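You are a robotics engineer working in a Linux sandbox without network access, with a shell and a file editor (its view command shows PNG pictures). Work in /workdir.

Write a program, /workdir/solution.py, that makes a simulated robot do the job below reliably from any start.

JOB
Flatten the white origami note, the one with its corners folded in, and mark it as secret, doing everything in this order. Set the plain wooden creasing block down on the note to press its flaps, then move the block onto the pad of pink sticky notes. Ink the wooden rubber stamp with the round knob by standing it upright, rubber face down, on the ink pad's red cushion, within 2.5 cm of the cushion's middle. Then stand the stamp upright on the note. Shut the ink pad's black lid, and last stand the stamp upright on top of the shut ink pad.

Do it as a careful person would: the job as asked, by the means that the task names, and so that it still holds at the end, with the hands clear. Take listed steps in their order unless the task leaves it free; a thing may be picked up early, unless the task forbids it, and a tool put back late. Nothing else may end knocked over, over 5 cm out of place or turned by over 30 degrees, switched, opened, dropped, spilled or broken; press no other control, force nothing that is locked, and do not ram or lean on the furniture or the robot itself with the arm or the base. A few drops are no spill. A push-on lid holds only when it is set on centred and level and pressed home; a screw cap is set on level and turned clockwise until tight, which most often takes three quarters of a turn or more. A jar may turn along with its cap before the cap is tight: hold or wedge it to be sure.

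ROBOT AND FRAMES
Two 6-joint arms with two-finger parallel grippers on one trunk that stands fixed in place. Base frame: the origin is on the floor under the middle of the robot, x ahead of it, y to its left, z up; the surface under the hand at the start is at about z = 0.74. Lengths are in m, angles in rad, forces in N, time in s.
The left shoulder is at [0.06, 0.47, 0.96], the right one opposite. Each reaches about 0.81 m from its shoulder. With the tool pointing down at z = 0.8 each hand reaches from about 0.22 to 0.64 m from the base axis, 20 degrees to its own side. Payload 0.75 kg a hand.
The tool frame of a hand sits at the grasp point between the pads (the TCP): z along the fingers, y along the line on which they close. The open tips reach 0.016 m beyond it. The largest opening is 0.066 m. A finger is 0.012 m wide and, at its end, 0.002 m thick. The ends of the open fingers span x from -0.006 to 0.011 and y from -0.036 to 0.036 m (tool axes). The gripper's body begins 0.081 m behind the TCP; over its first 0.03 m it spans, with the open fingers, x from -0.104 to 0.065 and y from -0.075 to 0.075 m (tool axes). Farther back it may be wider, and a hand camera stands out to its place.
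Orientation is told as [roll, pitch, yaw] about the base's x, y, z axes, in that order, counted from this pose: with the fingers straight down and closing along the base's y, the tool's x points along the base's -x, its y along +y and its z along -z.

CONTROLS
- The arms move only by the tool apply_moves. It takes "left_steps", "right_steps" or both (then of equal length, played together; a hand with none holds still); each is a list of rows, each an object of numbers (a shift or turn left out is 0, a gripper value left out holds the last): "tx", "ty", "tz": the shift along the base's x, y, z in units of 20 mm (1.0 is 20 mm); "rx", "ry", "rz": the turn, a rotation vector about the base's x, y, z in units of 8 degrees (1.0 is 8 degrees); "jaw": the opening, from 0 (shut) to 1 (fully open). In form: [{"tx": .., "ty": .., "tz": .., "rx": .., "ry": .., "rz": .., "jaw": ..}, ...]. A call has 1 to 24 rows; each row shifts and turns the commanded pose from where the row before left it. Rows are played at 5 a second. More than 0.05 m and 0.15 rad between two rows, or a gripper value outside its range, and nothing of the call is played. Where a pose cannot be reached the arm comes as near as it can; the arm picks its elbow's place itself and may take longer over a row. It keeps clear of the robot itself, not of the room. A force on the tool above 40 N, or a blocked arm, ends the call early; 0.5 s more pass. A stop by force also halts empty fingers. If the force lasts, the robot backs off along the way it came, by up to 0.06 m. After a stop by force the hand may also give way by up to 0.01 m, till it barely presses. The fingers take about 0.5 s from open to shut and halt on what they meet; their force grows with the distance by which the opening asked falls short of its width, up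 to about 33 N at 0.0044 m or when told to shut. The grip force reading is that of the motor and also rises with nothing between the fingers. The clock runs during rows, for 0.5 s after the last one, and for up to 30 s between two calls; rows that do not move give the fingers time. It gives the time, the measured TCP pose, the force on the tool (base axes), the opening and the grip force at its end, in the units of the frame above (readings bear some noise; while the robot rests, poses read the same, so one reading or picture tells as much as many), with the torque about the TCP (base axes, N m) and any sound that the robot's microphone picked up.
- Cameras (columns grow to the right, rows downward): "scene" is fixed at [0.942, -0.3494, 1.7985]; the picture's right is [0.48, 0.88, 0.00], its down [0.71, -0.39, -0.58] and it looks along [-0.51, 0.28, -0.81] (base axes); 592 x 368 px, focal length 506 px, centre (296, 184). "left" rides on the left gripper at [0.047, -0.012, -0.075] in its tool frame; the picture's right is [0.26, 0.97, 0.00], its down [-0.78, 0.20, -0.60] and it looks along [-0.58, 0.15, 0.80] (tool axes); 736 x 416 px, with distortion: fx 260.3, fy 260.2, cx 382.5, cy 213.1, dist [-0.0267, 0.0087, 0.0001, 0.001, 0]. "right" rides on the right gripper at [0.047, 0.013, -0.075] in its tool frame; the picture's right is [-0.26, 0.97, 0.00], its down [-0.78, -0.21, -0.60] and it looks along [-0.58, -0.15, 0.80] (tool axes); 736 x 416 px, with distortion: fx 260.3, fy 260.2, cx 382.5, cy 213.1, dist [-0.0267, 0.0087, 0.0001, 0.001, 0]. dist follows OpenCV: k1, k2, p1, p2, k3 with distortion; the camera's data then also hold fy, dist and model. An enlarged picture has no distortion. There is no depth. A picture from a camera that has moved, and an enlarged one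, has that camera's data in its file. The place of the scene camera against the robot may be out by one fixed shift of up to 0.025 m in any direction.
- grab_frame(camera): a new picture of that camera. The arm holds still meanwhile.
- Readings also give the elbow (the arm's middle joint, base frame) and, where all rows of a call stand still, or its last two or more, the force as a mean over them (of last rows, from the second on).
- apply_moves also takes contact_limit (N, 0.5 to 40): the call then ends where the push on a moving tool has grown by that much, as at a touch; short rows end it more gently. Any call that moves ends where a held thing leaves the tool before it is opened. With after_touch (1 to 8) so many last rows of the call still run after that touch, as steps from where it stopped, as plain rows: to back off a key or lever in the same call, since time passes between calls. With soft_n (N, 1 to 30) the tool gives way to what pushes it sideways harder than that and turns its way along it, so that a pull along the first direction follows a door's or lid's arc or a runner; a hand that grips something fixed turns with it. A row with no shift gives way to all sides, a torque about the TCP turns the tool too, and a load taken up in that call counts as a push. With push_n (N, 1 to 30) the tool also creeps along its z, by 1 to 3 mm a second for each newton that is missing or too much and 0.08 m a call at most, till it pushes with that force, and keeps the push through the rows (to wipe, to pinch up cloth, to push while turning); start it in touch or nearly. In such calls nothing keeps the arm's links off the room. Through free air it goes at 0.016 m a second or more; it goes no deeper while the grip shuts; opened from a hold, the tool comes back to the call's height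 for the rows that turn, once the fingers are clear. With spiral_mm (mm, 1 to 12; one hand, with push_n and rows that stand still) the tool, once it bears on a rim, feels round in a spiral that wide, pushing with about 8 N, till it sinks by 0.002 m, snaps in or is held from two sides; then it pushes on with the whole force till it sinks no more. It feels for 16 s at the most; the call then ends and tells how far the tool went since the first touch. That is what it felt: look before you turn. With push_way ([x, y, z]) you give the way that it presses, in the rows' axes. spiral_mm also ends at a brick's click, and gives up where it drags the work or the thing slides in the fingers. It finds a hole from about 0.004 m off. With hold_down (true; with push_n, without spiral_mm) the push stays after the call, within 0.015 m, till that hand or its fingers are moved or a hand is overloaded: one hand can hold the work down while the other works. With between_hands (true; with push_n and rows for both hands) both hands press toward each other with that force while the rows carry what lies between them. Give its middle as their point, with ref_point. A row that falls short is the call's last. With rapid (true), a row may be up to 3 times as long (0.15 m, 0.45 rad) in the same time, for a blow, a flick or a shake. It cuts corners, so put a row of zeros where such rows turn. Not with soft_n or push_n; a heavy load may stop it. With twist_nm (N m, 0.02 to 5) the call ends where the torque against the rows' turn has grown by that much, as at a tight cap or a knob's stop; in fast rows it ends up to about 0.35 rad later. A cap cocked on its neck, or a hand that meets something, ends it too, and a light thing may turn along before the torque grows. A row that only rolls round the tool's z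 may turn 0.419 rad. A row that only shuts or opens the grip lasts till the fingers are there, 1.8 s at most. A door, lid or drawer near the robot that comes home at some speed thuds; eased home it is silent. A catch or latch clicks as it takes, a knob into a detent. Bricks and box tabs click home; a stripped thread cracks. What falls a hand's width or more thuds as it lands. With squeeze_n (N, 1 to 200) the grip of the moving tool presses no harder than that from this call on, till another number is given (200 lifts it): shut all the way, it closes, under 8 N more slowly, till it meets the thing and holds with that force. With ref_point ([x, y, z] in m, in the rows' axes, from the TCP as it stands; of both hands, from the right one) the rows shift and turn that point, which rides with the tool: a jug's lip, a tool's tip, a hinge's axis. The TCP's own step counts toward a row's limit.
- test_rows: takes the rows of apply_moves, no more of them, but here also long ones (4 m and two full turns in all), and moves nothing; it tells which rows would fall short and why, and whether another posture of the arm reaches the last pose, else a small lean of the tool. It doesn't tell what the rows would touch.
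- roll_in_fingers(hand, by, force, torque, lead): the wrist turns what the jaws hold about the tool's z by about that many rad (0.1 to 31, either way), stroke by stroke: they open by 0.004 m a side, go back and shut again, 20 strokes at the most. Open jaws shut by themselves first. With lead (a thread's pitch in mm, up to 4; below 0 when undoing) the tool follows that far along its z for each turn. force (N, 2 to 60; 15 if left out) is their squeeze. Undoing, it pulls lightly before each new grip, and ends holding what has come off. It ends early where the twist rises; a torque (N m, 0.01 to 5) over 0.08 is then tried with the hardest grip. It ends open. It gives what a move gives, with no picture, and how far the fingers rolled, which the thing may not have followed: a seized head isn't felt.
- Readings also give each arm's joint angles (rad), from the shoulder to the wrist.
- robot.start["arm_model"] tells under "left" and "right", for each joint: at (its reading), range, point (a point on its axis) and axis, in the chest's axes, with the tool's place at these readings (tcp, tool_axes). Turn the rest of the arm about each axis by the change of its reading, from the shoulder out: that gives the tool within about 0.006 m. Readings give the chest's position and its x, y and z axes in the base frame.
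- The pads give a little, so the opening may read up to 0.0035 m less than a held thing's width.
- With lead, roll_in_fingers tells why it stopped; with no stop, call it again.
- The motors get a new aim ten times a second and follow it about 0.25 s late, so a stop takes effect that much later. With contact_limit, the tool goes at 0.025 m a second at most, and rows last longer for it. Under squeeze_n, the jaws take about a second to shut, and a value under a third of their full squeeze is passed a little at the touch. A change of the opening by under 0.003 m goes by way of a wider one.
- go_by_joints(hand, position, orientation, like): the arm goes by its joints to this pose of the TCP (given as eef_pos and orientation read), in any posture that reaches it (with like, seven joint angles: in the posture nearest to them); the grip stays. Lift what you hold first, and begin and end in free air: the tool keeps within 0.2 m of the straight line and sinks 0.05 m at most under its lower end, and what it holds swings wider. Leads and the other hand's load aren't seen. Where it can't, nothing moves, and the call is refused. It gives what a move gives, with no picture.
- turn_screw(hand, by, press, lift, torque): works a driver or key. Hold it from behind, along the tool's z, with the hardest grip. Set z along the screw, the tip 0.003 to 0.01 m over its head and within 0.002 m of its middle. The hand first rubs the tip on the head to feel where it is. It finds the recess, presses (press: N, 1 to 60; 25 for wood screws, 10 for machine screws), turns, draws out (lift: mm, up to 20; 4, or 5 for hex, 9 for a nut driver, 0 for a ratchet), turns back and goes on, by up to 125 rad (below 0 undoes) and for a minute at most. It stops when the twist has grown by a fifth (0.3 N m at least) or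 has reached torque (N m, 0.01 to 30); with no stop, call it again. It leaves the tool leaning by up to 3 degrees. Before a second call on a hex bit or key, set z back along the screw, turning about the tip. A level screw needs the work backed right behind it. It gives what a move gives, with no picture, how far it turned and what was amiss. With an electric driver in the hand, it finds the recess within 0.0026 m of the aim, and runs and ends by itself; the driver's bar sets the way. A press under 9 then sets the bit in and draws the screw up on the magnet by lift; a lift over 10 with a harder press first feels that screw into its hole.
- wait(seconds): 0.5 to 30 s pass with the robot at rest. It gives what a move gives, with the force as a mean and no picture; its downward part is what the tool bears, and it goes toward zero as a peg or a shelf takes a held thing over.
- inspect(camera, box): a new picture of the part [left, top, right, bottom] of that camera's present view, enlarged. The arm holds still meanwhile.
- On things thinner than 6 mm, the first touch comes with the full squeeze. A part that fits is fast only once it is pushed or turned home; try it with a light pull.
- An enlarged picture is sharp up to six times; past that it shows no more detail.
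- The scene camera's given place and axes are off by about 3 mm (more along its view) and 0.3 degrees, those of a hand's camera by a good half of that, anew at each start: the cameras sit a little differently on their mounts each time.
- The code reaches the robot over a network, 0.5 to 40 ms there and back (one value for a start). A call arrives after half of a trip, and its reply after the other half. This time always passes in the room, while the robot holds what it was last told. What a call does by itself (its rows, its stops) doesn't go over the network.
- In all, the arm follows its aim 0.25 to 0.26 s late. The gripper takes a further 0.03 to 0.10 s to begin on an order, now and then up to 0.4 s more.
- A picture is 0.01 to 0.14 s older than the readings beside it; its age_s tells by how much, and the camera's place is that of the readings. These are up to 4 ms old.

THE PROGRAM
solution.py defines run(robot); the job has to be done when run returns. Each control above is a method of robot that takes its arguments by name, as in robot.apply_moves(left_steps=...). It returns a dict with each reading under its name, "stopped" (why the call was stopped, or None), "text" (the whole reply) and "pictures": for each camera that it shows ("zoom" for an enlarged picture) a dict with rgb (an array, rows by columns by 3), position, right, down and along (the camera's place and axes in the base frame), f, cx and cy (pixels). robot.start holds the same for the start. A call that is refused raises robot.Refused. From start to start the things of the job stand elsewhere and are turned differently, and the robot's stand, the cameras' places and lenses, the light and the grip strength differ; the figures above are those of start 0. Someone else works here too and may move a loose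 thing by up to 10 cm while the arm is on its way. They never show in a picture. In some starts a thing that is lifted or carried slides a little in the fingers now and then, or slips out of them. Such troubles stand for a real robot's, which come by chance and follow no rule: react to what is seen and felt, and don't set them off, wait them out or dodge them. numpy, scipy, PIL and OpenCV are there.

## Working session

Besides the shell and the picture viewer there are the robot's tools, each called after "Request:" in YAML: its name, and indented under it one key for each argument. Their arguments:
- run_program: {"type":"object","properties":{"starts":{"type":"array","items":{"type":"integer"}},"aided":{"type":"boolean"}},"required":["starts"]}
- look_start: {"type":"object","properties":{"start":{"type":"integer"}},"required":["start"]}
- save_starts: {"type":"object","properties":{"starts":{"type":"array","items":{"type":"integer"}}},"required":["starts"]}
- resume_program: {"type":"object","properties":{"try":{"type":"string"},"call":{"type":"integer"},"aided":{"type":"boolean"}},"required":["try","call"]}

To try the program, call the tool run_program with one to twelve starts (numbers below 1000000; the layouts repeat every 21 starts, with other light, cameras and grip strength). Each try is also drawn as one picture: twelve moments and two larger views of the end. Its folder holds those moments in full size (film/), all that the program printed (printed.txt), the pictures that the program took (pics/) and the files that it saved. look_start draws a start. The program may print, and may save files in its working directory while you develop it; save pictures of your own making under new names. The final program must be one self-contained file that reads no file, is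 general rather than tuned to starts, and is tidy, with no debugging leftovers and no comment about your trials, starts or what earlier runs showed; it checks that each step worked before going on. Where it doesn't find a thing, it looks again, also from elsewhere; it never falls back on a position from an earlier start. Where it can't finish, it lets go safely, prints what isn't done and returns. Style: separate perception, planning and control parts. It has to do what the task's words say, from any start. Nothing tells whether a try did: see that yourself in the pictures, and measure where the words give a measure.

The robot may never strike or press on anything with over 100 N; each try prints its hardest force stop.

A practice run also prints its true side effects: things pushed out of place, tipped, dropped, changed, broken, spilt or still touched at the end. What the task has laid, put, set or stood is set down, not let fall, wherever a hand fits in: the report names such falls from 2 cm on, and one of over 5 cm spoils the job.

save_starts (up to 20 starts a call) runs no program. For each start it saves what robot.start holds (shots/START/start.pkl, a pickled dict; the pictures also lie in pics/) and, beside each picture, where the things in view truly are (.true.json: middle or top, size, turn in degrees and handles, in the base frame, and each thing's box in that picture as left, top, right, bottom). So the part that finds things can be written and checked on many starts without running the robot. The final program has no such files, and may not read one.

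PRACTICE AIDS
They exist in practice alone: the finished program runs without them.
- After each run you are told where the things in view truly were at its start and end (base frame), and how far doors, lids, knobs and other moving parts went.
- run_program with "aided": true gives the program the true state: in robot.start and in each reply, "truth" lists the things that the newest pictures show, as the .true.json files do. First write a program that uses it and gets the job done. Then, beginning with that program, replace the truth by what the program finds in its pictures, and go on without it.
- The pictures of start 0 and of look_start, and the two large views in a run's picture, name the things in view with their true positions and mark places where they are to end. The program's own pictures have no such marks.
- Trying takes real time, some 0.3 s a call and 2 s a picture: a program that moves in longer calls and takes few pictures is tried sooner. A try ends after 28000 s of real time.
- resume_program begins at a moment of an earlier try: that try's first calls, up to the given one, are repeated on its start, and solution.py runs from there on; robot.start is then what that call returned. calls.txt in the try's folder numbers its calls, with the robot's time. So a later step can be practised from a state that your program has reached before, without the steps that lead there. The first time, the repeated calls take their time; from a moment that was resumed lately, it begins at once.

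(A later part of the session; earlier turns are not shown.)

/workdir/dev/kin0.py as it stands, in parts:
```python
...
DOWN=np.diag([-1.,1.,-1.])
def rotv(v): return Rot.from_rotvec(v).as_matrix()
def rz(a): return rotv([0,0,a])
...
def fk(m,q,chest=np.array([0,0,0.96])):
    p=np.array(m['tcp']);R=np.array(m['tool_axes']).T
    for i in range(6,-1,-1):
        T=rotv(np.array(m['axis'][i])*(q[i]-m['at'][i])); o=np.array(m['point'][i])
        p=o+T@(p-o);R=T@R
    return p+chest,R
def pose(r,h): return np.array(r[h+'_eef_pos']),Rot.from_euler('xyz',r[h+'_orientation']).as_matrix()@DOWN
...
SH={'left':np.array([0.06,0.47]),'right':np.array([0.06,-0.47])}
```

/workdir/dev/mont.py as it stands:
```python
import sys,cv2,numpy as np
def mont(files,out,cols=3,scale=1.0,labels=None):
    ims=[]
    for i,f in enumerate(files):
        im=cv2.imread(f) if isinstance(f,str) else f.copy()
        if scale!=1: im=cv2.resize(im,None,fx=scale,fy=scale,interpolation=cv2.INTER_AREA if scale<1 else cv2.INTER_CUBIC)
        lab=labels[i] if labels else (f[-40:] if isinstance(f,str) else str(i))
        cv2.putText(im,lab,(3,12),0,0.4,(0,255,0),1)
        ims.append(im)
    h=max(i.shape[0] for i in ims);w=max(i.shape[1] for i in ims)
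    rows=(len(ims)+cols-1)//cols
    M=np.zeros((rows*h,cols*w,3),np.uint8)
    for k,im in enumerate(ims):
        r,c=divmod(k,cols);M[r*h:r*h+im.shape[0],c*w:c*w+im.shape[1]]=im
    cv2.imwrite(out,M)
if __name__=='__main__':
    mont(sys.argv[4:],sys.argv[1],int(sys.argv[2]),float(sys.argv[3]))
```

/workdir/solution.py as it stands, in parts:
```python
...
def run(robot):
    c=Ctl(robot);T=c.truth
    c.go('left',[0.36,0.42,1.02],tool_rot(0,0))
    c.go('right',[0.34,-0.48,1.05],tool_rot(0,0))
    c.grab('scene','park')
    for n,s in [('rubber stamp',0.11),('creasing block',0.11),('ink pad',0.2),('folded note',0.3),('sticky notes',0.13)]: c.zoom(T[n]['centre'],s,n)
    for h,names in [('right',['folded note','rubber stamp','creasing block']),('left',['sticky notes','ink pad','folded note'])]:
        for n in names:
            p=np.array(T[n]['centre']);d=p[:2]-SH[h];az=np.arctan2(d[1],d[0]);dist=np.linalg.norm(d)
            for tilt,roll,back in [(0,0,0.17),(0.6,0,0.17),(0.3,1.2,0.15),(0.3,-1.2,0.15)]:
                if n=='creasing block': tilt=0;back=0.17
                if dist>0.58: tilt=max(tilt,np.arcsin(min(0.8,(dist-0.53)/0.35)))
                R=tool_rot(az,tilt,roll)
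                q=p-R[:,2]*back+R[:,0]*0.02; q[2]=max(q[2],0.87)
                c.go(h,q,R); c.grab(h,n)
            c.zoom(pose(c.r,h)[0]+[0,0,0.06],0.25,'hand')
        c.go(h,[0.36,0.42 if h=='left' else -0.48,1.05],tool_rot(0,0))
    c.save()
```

```bash
cd /workdir; cat > dev/an1.py <<'E'
import sys; sys.path.insert(0,'dev')
from kin0 import *
from scipy.optimize import least_squares
np.set_printoptions(precision=2,suppress=True,linewidth=220)
IDX=[0,1,3,4,5,6]
def ik(m,p,R,q0):
    def f(x):
        q=np.zeros(7);q[IDX]=x;pp,RR=fk(m,q);return np.r_[pp-p,0.2*Rot.from_matrix(RR@R.T).as_rotvec()]
    q=np.zeros(7);q[IDX]=least_squares(f,np.array(q0)[IDX]).x;return q
def jac(m,q):
    p,R=fk(m,q);J=[]
    for i in IDX:
        q2=np.array(q);q2[i]+=1e-5;p2,R2=fk(m,q2);J.append(np.r_[p2-p,Rot.from_matrix(R2@R.T).as_rotvec()]/1e-5)
    return np.array(J).T
if __name__=='__main__':
  for s in sys.argv[1:]:
    D=pickle.load(open(f'runs/004_start{s}/log.pkl','rb'));st=D['start']
    cmd={h:[pose(st,h)[0]+[0.001,0,0.005],DOWN.copy()] for h in SH};qp={h:np.array(st[h+'_joint angles']) for h in SH}
    for e in D['log']:
        if e['kind']!='move':continue
        h=e['h'];m=st['arm_model'][h];cmd[h][0]=cmd[h][0]+e['d'];cmd[h][1]=rotv(e['w'])@cmd[h][1]
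        q=np.array(e['read'][h+'_joint angles']);p,R=fk(m,q);pr,Rr=pose(e['read'],h)
        qc=ik(m,*cmd[h],q)
        tau=jac(m,q).T@np.r_[e['read'][h+'_contact_force'],e['read'][h+'_moment']]
        print(h[0],'fk',(pr-p)*1e3,np.round(np.degrees(Rot.from_matrix(Rr@R.T).magnitude()),2),'dq',(q-qp[h])[IDX],'lag mrad',np.round((qc-q)[IDX]*1e3),'tau',tau);qp[h]=q
E
python3 dev/an1.py 20; python3 dev/mont.py dev/v/m1.png 4 0.62 runs/004_start20/pics/0[1-9]*_right.png runs/004_start20/pics/0[1-9]*_left.png
```

```text
l fk [ 0.07 -0.1   0.3 ] 0.13 dq [-0.77 -0.6   0.8   0.01 -0.2  -0.77] lag mrad [ -8. -20.  10.  -0. -14.  -4.] tau [ 0.03 -0.3  -4.89 -0.02 -2.68  0.  ]
r fk [ 0.13 -0.36  0.06] 0.08 dq [-0.58 -0.49  0.36  0.01  0.12 -0.58] lag mrad [-13. -19.   9.   2.  -3.  -9.] tau [ 0.35 -0.06 -3.73  0.18 -2.67 -0.01]
r fk [-0.15 -0.09  0.36] 0.05 dq [ 0.93  0.6  -0.29  0.   -0.33  0.04] lag mrad [  3.   8. -17.  -3.   3.  -2.] tau [-0.2   1.26  4.6   0.01  2.66  0.05]
r fk [ 0.12 -0.02  0.08] 0.06 dq [ 0.01 -0.37  0.86 -0.05 -1.05  0.03] lag mrad [  3. -20.  13.  -6. -25.   8.] tau [ 0.16  1.34 -2.45 -0.05 -1.11 -0.05]
r fk [0.05 0.45 0.63] 0.2 dq [ 0.08  0.18 -0.44 -0.06  0.53  1.31] lag mrad [-11.   5. -14.  24.   2. -18.] tau [ 0.4   0.67  4.14  0.09  2.08 -0.1 ]
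r fk [-0.34  0.18  0.28] 0.08 dq [-0.14  0.03 -0.02  0.14  0.02 -2.61] lag mrad [  2.   3. -10. -22.  -5.  17.] tau [ 0.33  0.79  4.14 -0.06  2.05 -0.07]
r fk [-0.07  0.11  0.4 ] 0.07 dq [-0.24  0.38 -0.77 -0.05  0.38  1.26] lag mrad [ -0.  17. -47.  -1.  26.  12.] tau [0.47 1.39 5.08 0.28 3.42 0.04]
r fk [-0.09  0.27 -0.03] 0.03 dq [-0.   -0.21  0.57  0.03 -0.64  0.  ] lag mrad [  0. -32.  -7. -14.   0.  16.] tau [ 0.45  1.44 -3.12  0.01 -1.92 -0.06]
r fk [-0.5   0.54  0.01] 0.06 dq [ 0.05  0.28 -0.69 -0.08  0.68  1.28] lag mrad [ -6.  10. -38.  15.  20.  -5.] tau [-0.19  2.32  5.5  -0.04  3.64 -0.07]
r fk [-0.27  0.1   0.65] 0.11 dq [-0.09  0.04 -0.03  0.09  0.02 -2.51] lag mrad [  1.  -2. -15. -14.  -2.   2.] tau [0.68 0.38 3.11 0.3  2.68 0.05]
r fk [-0.57  0.17 -0.  ] 0.13 dq [-0.14 -0.32  0.53 -0.04  0.09  1.23] lag mrad [ -5. -27. -11.   2.  14.   4.] tau [ 0.37  0.41 -4.53  0.01 -3.71 -0.04]
r fk [-0.08  0.24  0.16] 0.11 dq [-0.01 -0.03  0.03  0.03 -0.01 -0.  ] lag mrad [ -1. -27. -13.  -2.   8.   4.] tau [ 0.12 -0.24 -4.71  0.01 -3.02  0.  ]
r fk [0.17 0.08 0.06] 0.11 dq [ 0.06  0.02 -0.08 -0.05  0.05  1.26] lag mrad [ -6.   4. -18.   9.   4.   2.] tau [ 0.28 -0.4   1.55  0.04  1.46 -0.04]
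r fk [ 0.42 -0.68  0.75] 0.13 dq [-0.1   0.03 -0.01  0.05  0.   -2.5 ] lag mrad [ -2.   1. -12. -12.  -3.   2.] tau [0.2  1.06 4.45 0.07 2.54 0.04]
r fk [-0.42 -0.17  0.07] 0.08 dq [-0.38 -0.53  0.28 -0.03  0.25  1.21] lag mrad [-16. -18.  -4.  -1.   6.  -2.] tau [ 0.31 -0.19 -4.16  0.22 -2.9  -0.02]
l fk [0.11 0.13 0.14] 0.1 dq [ 0.39  0.44 -0.2  -0.   -0.26 -0.17] lag mrad [  8.  12. -17. -12. -12.   4.] tau [-0.36  1.23  5.46 -0.11  3.58  0.04]
l fk [ 0.26  0.1  -0.02] 0.09 dq [ 0.02 -0.37  0.85 -0.08 -1.06  0.08] lag mrad [   5.   -9.    9. -116.  -31.  119.] tau [-0.26  1.1  -2.97 -0.09 -1.22 -0.05]
l fk [ 0.35 -0.12 -0.26] 0.04 dq [-0.09  0.18 -0.44  0.17  0.54 -1.42] lag mrad [  8.   8.  -6. -18. -21.  13.] tau [-0.1   0.87  4.68 -0.03  2.26  0.1 ]
l fk [ 0.33 -0.18  0.27] 0.11 dq [ 0.14  0.02 -0.02 -0.14  0.02  2.62] lag mrad [ -3.  15. -18.   9.  -2.  -3.] tau [-0.35  0.93  4.78 -0.1   2.29 -0.03]
l fk [-0.3  -0.35 -0.86] 0.16 dq [ 0.09  0.51 -0.75  0.06  0.05 -1.28] lag mrad [  4.  14. -29.  -8.   4.   7.] tau [ 0.24  1.1   5.33 -0.06  3.24 -0.05]
l fk [ 0.16 -0.16  0.61] 0.04 dq [ 0.01 -0.03  0.19 -0.01 -0.25  0.01] lag mrad [  4. -39.   4. -18. -16.  21.] tau [-0.62  1.44 -4.16  0.01 -2.67  0.09]
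l fk [-0.2  -0.2   0.16] 0.12 dq [-0.05  0.09 -0.34  0.1   0.32 -1.31] lag mrad [ -2.  -1.  -0.  -5. -23.   0.] tau [0.37 2.09 6.39 0.02 4.01 0.1 ]
l fk [ 0.05 -0.07 -0.1 ] 0.09 dq [ 0.09  0.03 -0.   -0.15 -0.    2.57] lag mrad [ -3.   9. -20.  10.   2.  -3.] tau [-0.24  2.1   6.15  0.09  3.83  0.05]
l fk [ 0.7  -0.39  0.43] 0.06 dq [ 0.33 -0.09  0.09  0.07  0.18 -1.26] lag mrad [  0. -25.  -7. -10.  -7.   4.] tau [-0.22  3.92  4.04  0.03  1.48  0.08]
l fk [0.71 0.22 0.1 ] 0.06 dq [ 0.01 -0.23  0.53 -0.02 -0.62  0.  ] lag mrad [  3. -34.  14. -32. -25.  35.] tau [ 0.14  1.   -3.99 -0.04 -2.11 -0.06]
l fk [0.11 0.15 0.11] 0.03 dq [-0.05  0.25 -0.61  0.07  0.64 -1.27] lag mrad [ -1.  -1.   0. -12. -25.   0.] tau [ 0.1   2.19  6.39 -0.06  4.17  0.05]
l fk [-0.48 -0.19 -0.12] 0.07 dq [ 0.08  0.05 -0.05 -0.1   0.03  2.51] lag mrad [  0.   8. -17.   2.   2.   3.] tau [-0.22  2.38  6.71  0.05  4.45  0.  ]
l fk [-0.27 -0.25 -0.14] 0.11 dq [-0.96 -0.86  0.68  0.04  0.51 -1.06] lag mrad [ -1. -22.   7.  -9. -19.   0.] tau [ 0.12  2.26  2.12  0.19 -0.46  0.05]
```

View /workdir/dev/v/m1.png

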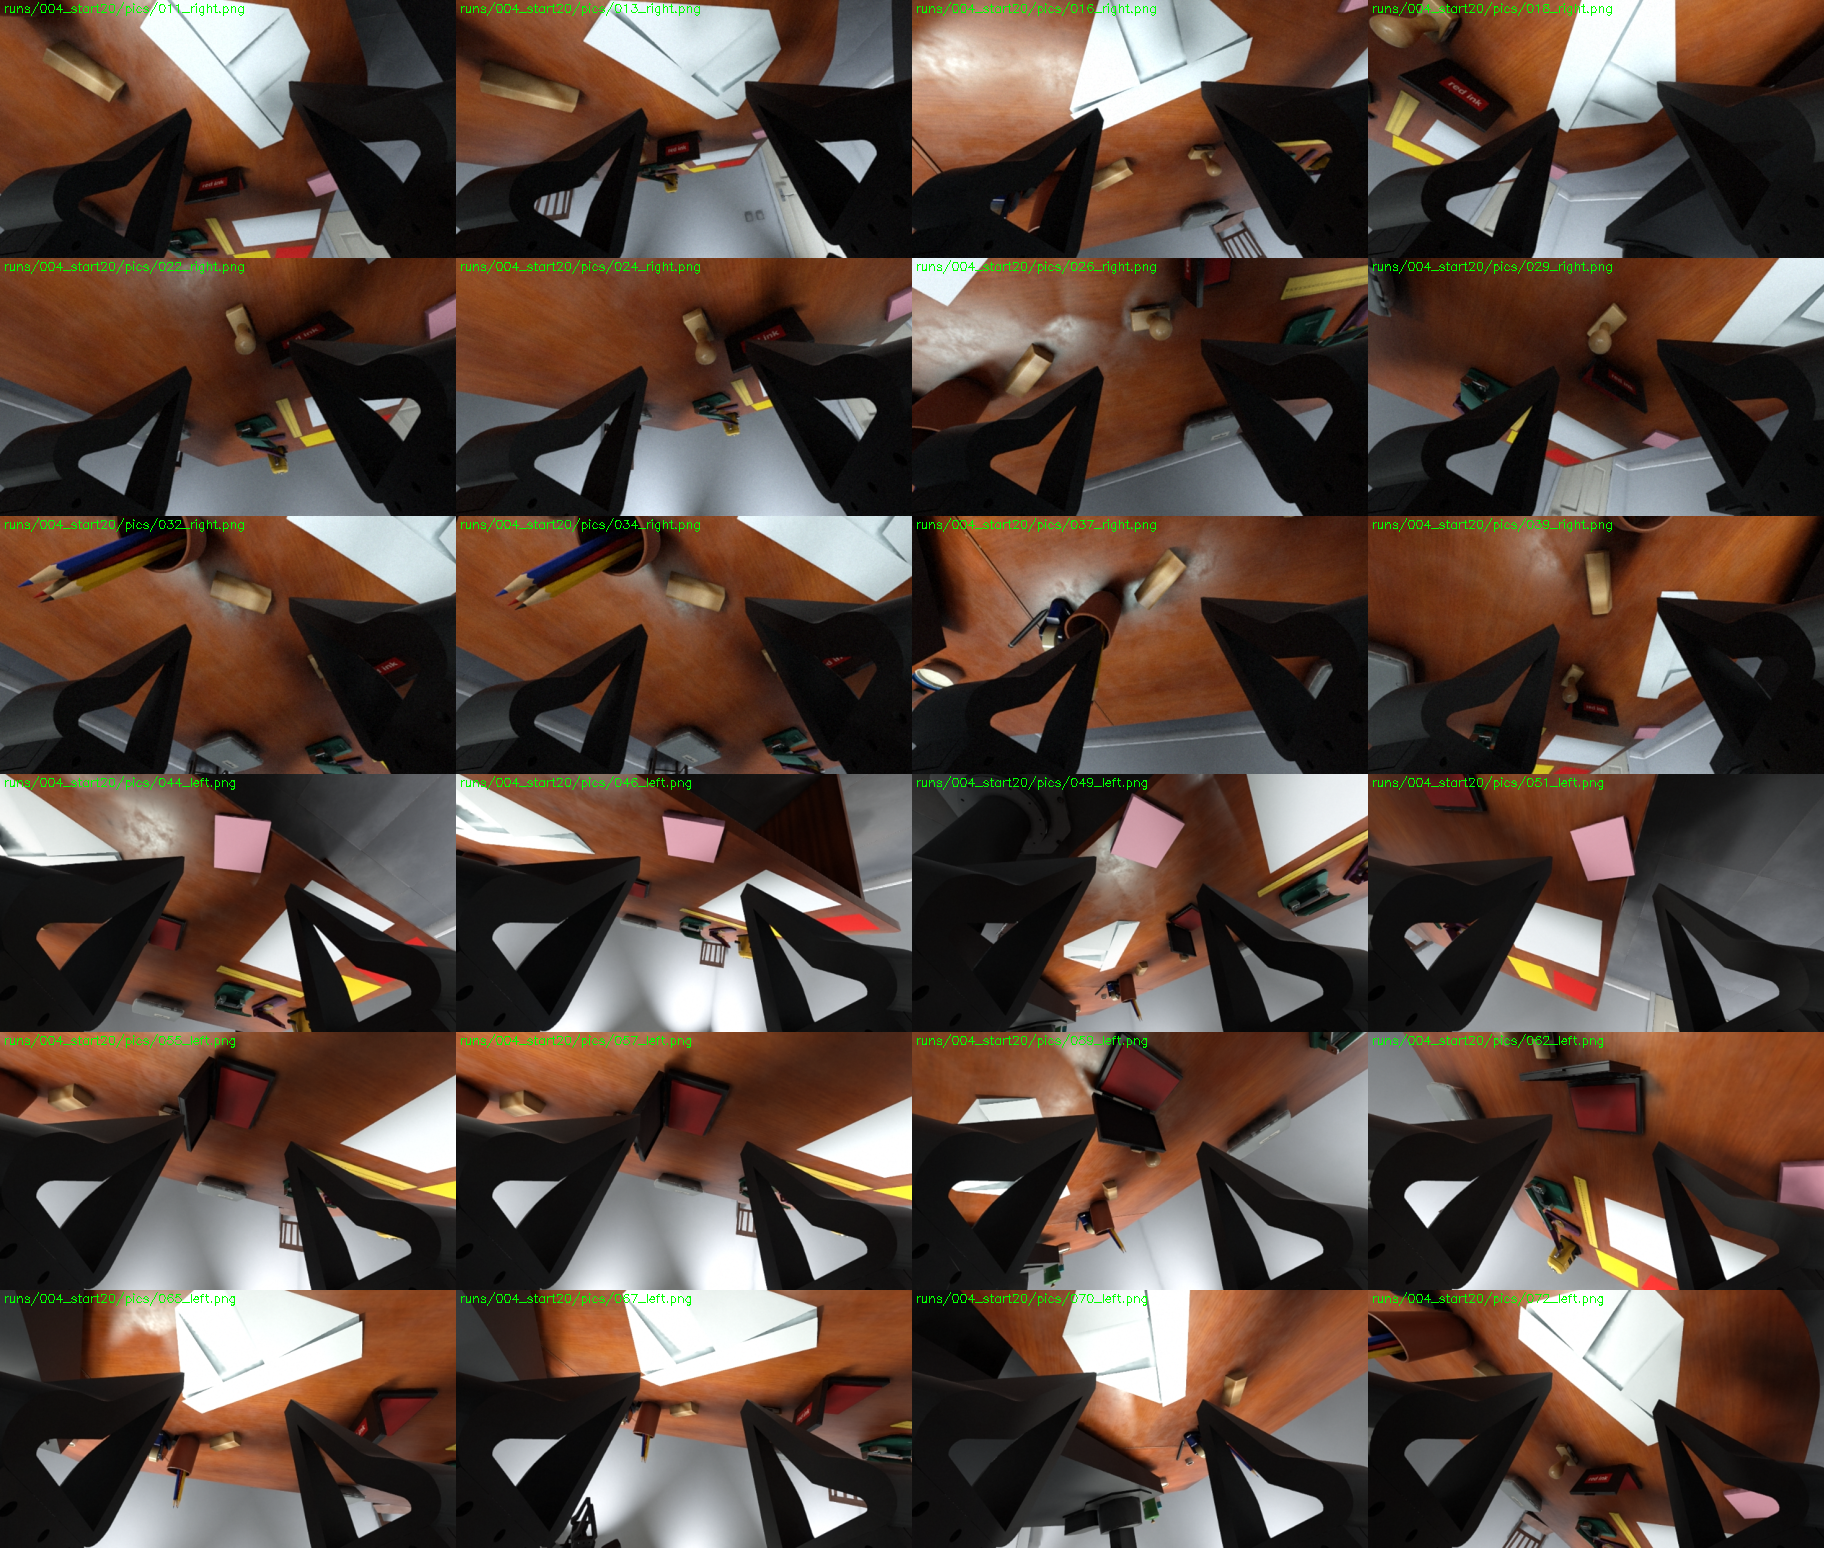

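```bash
cd /workdir; cat > dev/an2.py <<'E'
import sys; sys.path.insert(0,'dev')
from kin0 import *; import cv2
from mont import mont
ims=[]
for s,sel in [(5,[1,2]),(15,[0,1,2,15]),(20,[13,18])]:
    D=pickle.load(open(f'runs/004_start{s}/log.pkl','rb'));P=[e for e in D['log'] if e['kind']=='pic']
    for i in sel:
        rgb=cv2.resize(P[i]['pic']['rgb'],(592,368));f=cv2.GaussianBlur(rgb.astype(np.float32),(0,0),0.8)+4
        R,G,B=f.transpose(2,0,1)
        h=(G-B)/(np.maximum(R-B,0)+10)
        L=np.log(f); y=L[...,1]-0.5*(L[...,0]+L[...,2])
        cm=lambda a,lo,hi:cv2.applyColorMap(np.clip((a-lo)/(hi-lo)*255,0,255).astype(np.uint8),cv2.COLORMAP_TURBO)
        ims+=[rgb[...,::-1].copy(),cm(h,-0.2,0.8),cm(y,-0.3,0.2)]
mont(ims,'dev/v/m1.png',6,0.55)
E
python3 dev/an2.py
```

```text
(no output)
```

View /workdir/dev/v/m1.png

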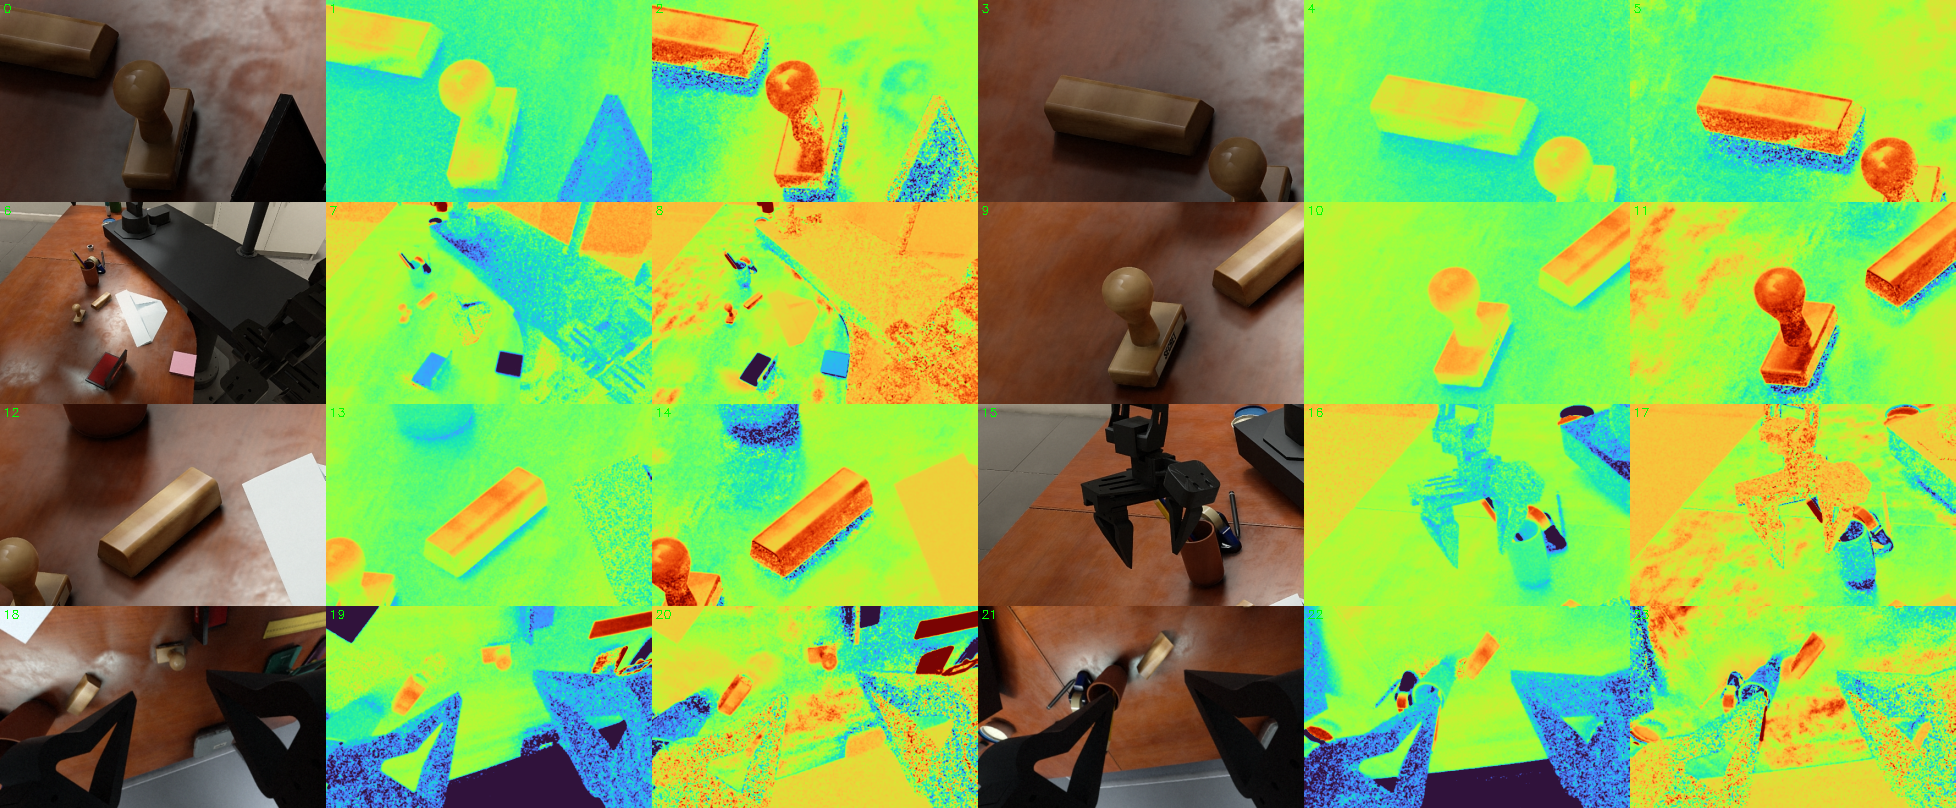

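```bash
cd /workdir; cat > dev/an3.py <<'E'
import sys; sys.path.insert(0,'dev')
from kin0 import *; import cv2
from mont import mont
ims=[]
for s,sel in [(14,[1,2,3]),(20,[1,2,3]),(5,[3,10,15])]:
    D=pickle.load(open(f'runs/004_start{s}/log.pkl','rb'));P=[e for e in D['log'] if e['kind']=='pic']
    for i in sel:
        im=P[i]['pic']['rgb'][...,::-1]
        ims.append((255*(im/255.)**0.55).astype(np.uint8))
mont(ims,'dev/v/m1.png',3,1.0)
E
python3 dev/an3.py
```

```text
(no output)
```

View /workdir/dev/v/m1.png

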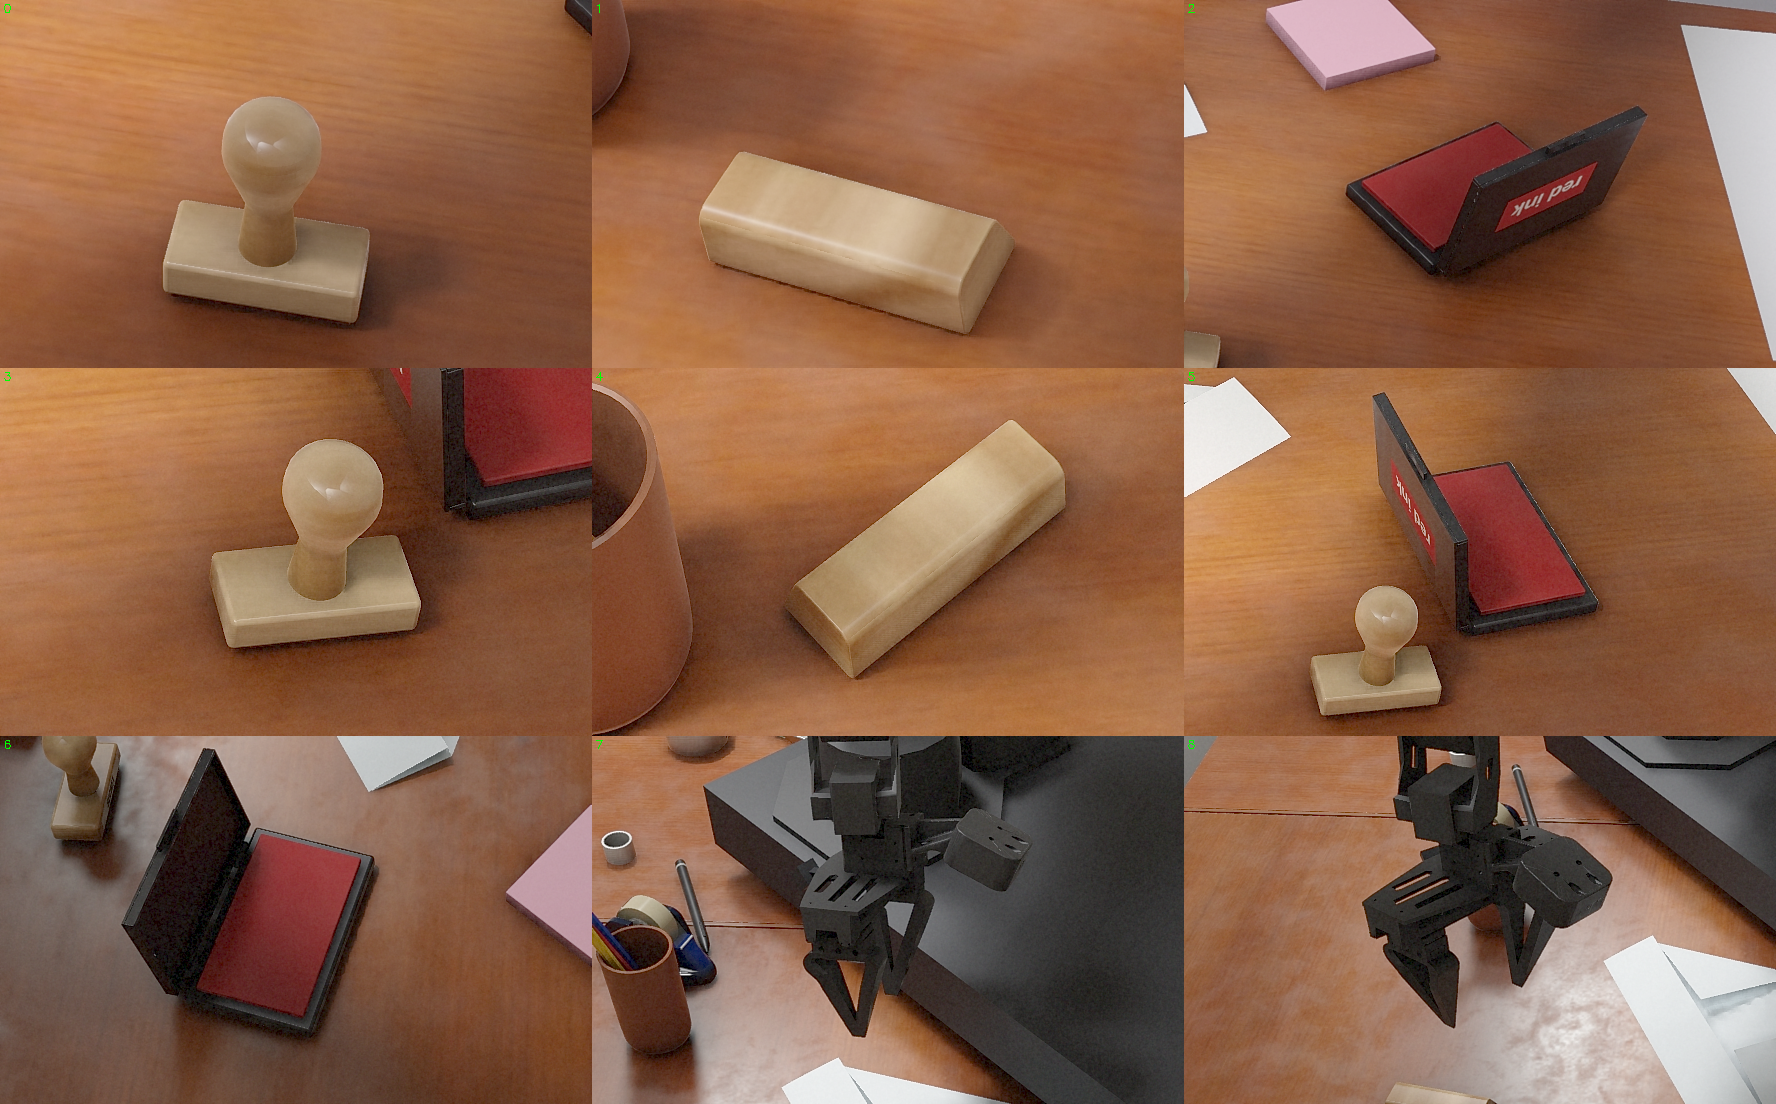

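```bash
cd /workdir; cat > dev/vis0.py <<'E'
import numpy as np, cv2, pickle
from scipy.spatial.transform import Rotation as Rot
from kin0 import rotv, rz, pose, DOWN
def frame(R=np.eye(3),p=(0,0,0)):
    T=np.eye(4);T[:3,:3]=R;T[:3,3]=p;return T
def apply(T,P): return np.asarray(P)@T[:3,:3].T+T[:3,3]
inv=np.linalg.inv
class View:
    def __init__(s,c):
        rgb=np.ascontiguousarray(c['rgb']);s.f=c['f'];s.c=np.array([c['cx'],c['cy']])-0.5
        if 'dist' in c:
            K=np.array([[c['f'],0,s.c[0]],[0,c['fy'],s.c[1]],[0,0,1]]);K2=K.copy();K2[1,1]=c['f']
            rgb=cv2.undistort(rgb,K,np.array(c['dist']),None,K2)
        s.rgb=rgb;s.T=frame(Rot.from_matrix(np.array([c['right'],c['down'],c['along']]).T).as_matrix(),c['position'])
        f=cv2.GaussianBlur(rgb.astype(np.float32),(0,0),0.8);R,G,B=f.transpose(2,0,1);s.col=f
        hue=(G-B)/(np.maximum(R-B,0)+4);sat=(R-np.minimum(G,B))/(R+8)
        ramp=lambda a,lo,hi:np.clip((a-lo)/(hi-lo),0,1)
        desk=np.median(hue[(sat>0.45)&(R>40)&(hue>0.1)&(hue<0.5)])
        s.maps={'wood':ramp(hue,desk+0.03,desk+0.2)*ramp(hue,0.9,0.8)*ramp(sat,0.1,0.3)*ramp(R,12,30),
          'pink':ramp(hue,0.2,-0.1)*ramp(sat,0.08,0.15)*ramp(sat,0.6,0.45)*ramp(R,30,70),
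          'red':ramp(hue,0.2,0.08)*ramp(sat,0.35,0.55)*ramp(R,12,30),
          'white':ramp(sat,0.35,0.05)*ramp(G,50,110)}
    def project(s,P,T=None):
        Q=apply(inv(s.T if T is None else T),P);return Q[...,:2]/np.maximum(Q[...,2:],1e-3)*s.f+s.c
def sample(im,uv): return cv2.remap(im,uv[...,0].astype(np.float32),uv[...,1].astype(np.float32),cv2.INTER_LINEAR,borderMode=cv2.BORDER_REPLICATE)
def hull(uv):
    i=cv2.convexHull(uv.astype(np.float32),returnPoints=False)[:,0];a=uv[i];e=np.roll(a,-1,0)-a;l=np.linalg.norm(e,axis=1)+1e-9
    n=np.c_[e[:,1],-e[:,0]]/l[:,None];return i,a,l,n
def outside(H,uv): return (uv@H[3].T-(H[1]*H[3]).sum(1)).max(-1)
def outline(parts,T,view,step=3,Tc=None):
    Hs=[hull(view.project(apply(T,p),Tc)) for p in parts];PP=[];NN=[]
    for k,(p,(i,a,l,n)) in enumerate(zip(parts,Hs)):
        cum=np.r_[0,np.cumsum(l)];s=np.arange(step/2,cum[-1],max(step,cum[-1]/300));j=np.searchsorted(cum,s)-1;t=((s-cum[j])/l[j])[:,None]
        P=p[i[j]]*(1-t)+p[np.roll(i,-1)[j]]*t;N=n[j];uv=view.project(apply(T,P),Tc);ok=np.ones(len(P),bool)
        for m,H in enumerate(Hs):
            if m!=k: ok&=outside(H,uv+2*N)>0
        PP.append(P[ok]);NN.append(N[ok])
    return np.vstack(PP),np.vstack(NN)
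def edges(view,kind,uv,N,L,w=3,g=0.5):
    d=np.arange(-L-w,L+w+0.1,0.5);pts=uv[:,None]+N[:,None]*d[None,:,None]
    m=sample(view.maps[kind],pts);c=np.cumsum(m,1);k=2*w
    step=((c[:,k:-k]-c[:,:-2*k])-(c[:,2*k:]-c[:,k:-k]))/k
    col=np.log(sample(view.col,pts)+15);gr=np.linalg.norm(col[:,k+2:len(d)-k+2]-col[:,k-2:-k-2],axis=2)
    dd=d[k:-k];sc=step*(1+g*gr/(gr.max(1,keepdims=True)+0.05))-0.15*(dd/L)**2
    j=sc.argmax(1);r=np.arange(len(j));return dd[j],step[r,j]
def box(x,y,z0,z1): return np.array([[a*x/2,b*y/2,z] for a in(-1,1) for b in(-1,1) for z in(z0,z1)])
def lathe(prof,n=24):
    a=np.arange(n)*2*np.pi/n;return np.array([[r*np.cos(t),r*np.sin(t),z] for r,z in prof for t in a])
def rbox(x,y,z0,z1,c): return np.vstack([box(x,y-2*c,z0+c,z1-c),box(x-2*c,y,z0+c,z1-c),box(x-2*c,y-2*c,z0,z1)])
def tpose(t,z=None): return frame(rz(np.radians(t['yaw'])),[t['centre'][0],t['centre'][1],t['foot_top_z'][0]])
E
cat > dev/shape.py <<'E'
import sys; sys.path.insert(0,'dev')
from vis0 import *; from mont import mont
from scipy.optimize import least_squares
import json
np.set_printoptions(precision=2,suppress=True,linewidth=220)
def stamp(s):
    s=s/1e3;zs=[.045,.05,.055,.06,.065,.07]
    return [rbox(s[0],s[1],s[2],s[3],0.0012),lathe([(s[4],s[3]),(s[5],.03),(s[6],s[7])]),lathe([(s[6],s[7])]+list(zip(s[8:14],zs))+[(s[14],.0728),(0.001,.074)])]
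def block(s):
    s=s/1e3;sec=[(-.017,0),(.017,0),(s[1],.004),(s[2],.012),(s[3],.02),(s[4],.024),(s[5],.024),(s[6],.02),(s[7],.012),(s[8],.004)]
    return [np.array([[a*s[0]/2,y,z] for a in(-1,1) for y,z in sec])]
def cush(s): s=s/1e3;return [box(s[0],s[1],s[2],.013)]
ims=[]
for name,fn,s0,kind in [('rubber stamp',stamp,[60,30,3,19,9,8,7,38,11,13,14,14,12,9,5.],'wood'),('creasing block',block,[85,16,14,12,10,-10,-12,-14,-16.],'wood'),('ink pad',cush,[98,60,9.],'red')]:
    V=[]
    for s in [5,14,15,20]:
        if name=='ink pad' and s in(14,20):continue
        e=[e for e in pickle.load(open(f'runs/004_start{s}/log.pkl','rb'))['log'] if e.get('cam')=='zoom' and e['tag']==name][0]
        V.append((View(e['pic']),tpose(e['truth'][name])))
    k={'rubber stamp':1,'creasing block':2,'ink pad':3}[name]
    c=json.load(open(f'runs/003_start7/pics/00{k}_zoom.json'));c['rgb']=cv2.imread(f'runs/003_start7/pics/00{k}_zoom.png')[...,::-1]
    V.append((View(c),tpose([t for t in json.load(open('shots/7/pics/000_scene.true.json'))['things'] if t['name']==name][0])))
    s0=np.array(s0,float);ns=len(s0);x=np.r_[s0,np.zeros(3*len(V))]
    Tof=lambda x,i:frame(rz(np.radians(x[ns+3*i+2]))@V[i][1][:3,:3],V[i][1][:3,3]+[x[ns+3*i]/1e3,x[ns+3*i+1]/1e3,0])
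    for it,L in enumerate([40,30,20,12,10,8,6,5,4,4]):
        tg=[]
        for i,(v,_) in enumerate(V):
            P,N=outline(fn(x[:ns]),Tof(x,i),v,4);uv=v.project(apply(Tof(x,i),P));d,w=edges(v,kind,uv,N,L,4,1.5);ok=(w>0.25)&(uv[:,1]<360);tg.append((uv+N*d[:,None])[ok])
        def res(x):
            r=[(x[:ns]-s0)*(20 if it<3 else 0.3)]
            for i,(v,_) in enumerate(V): r.append(np.min([outside(hull(v.project(apply(Tof(x,i),p))),tg[i]) for p in fn(x[:ns])],0))
            return np.concatenate(r)
        o=least_squares(res,x,loss='soft_l1',f_scale=1+L/8,diff_step=None,max_nfev=8);x=o.x
    print(name,x[:ns],x[ns:].reshape(-1,3).tolist().__repr__() and x[ns:],np.median(abs(o.fun)))
    for i,(v,_) in enumerate(V):
        im=(255*(v.rgb[...,::-1]/255.)**0.7).astype(np.uint8).copy();P,N=outline(fn(x[:ns]),Tof(x,i),v,5);uv=v.project(apply(Tof(x,i),P))
        for u in uv: cv2.circle(im,tuple(np.round(u).astype(int)),1,(0,255,0),-1)
        cx=int(np.clip(uv[:,0].mean(),190,400));ims.append(im[:,cx-190:cx+190])
mont(ims,'dev/v/m1.png',5,0.9)
E
python3 dev/shape.py
```

```text
rubber stamp [59.45 27.81  2.43 15.96  8.81  7.56  7.07 35.23 11.   13.14 14.76 14.72 13.29  8.55  5.  ] [-326.54 1801.94  571.94   -1.27   -9.93   -0.16    6.87    5.68    0.13    1.34   11.73    0.14    6.01   10.37   -0.1 ] 0.4999999999028546
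creasing block [ 84.57  16.    14.    17.67  13.27  -5.26  -8.24 -11.91 -15.3 ] [ 6.26  0.13  0.01 -1.01 -8.96 -0.25  7.93  5.3  -0.17  2.01 11.4  -0.26  4.22  9.92  0.05] 0.3985747114297169
ink pad [96.55 57.95  6.48] [ 7.71 -3.83  0.21  8.22  5.93 -0.12  7.28 10.19 -0.66] 0.510292067900485
```

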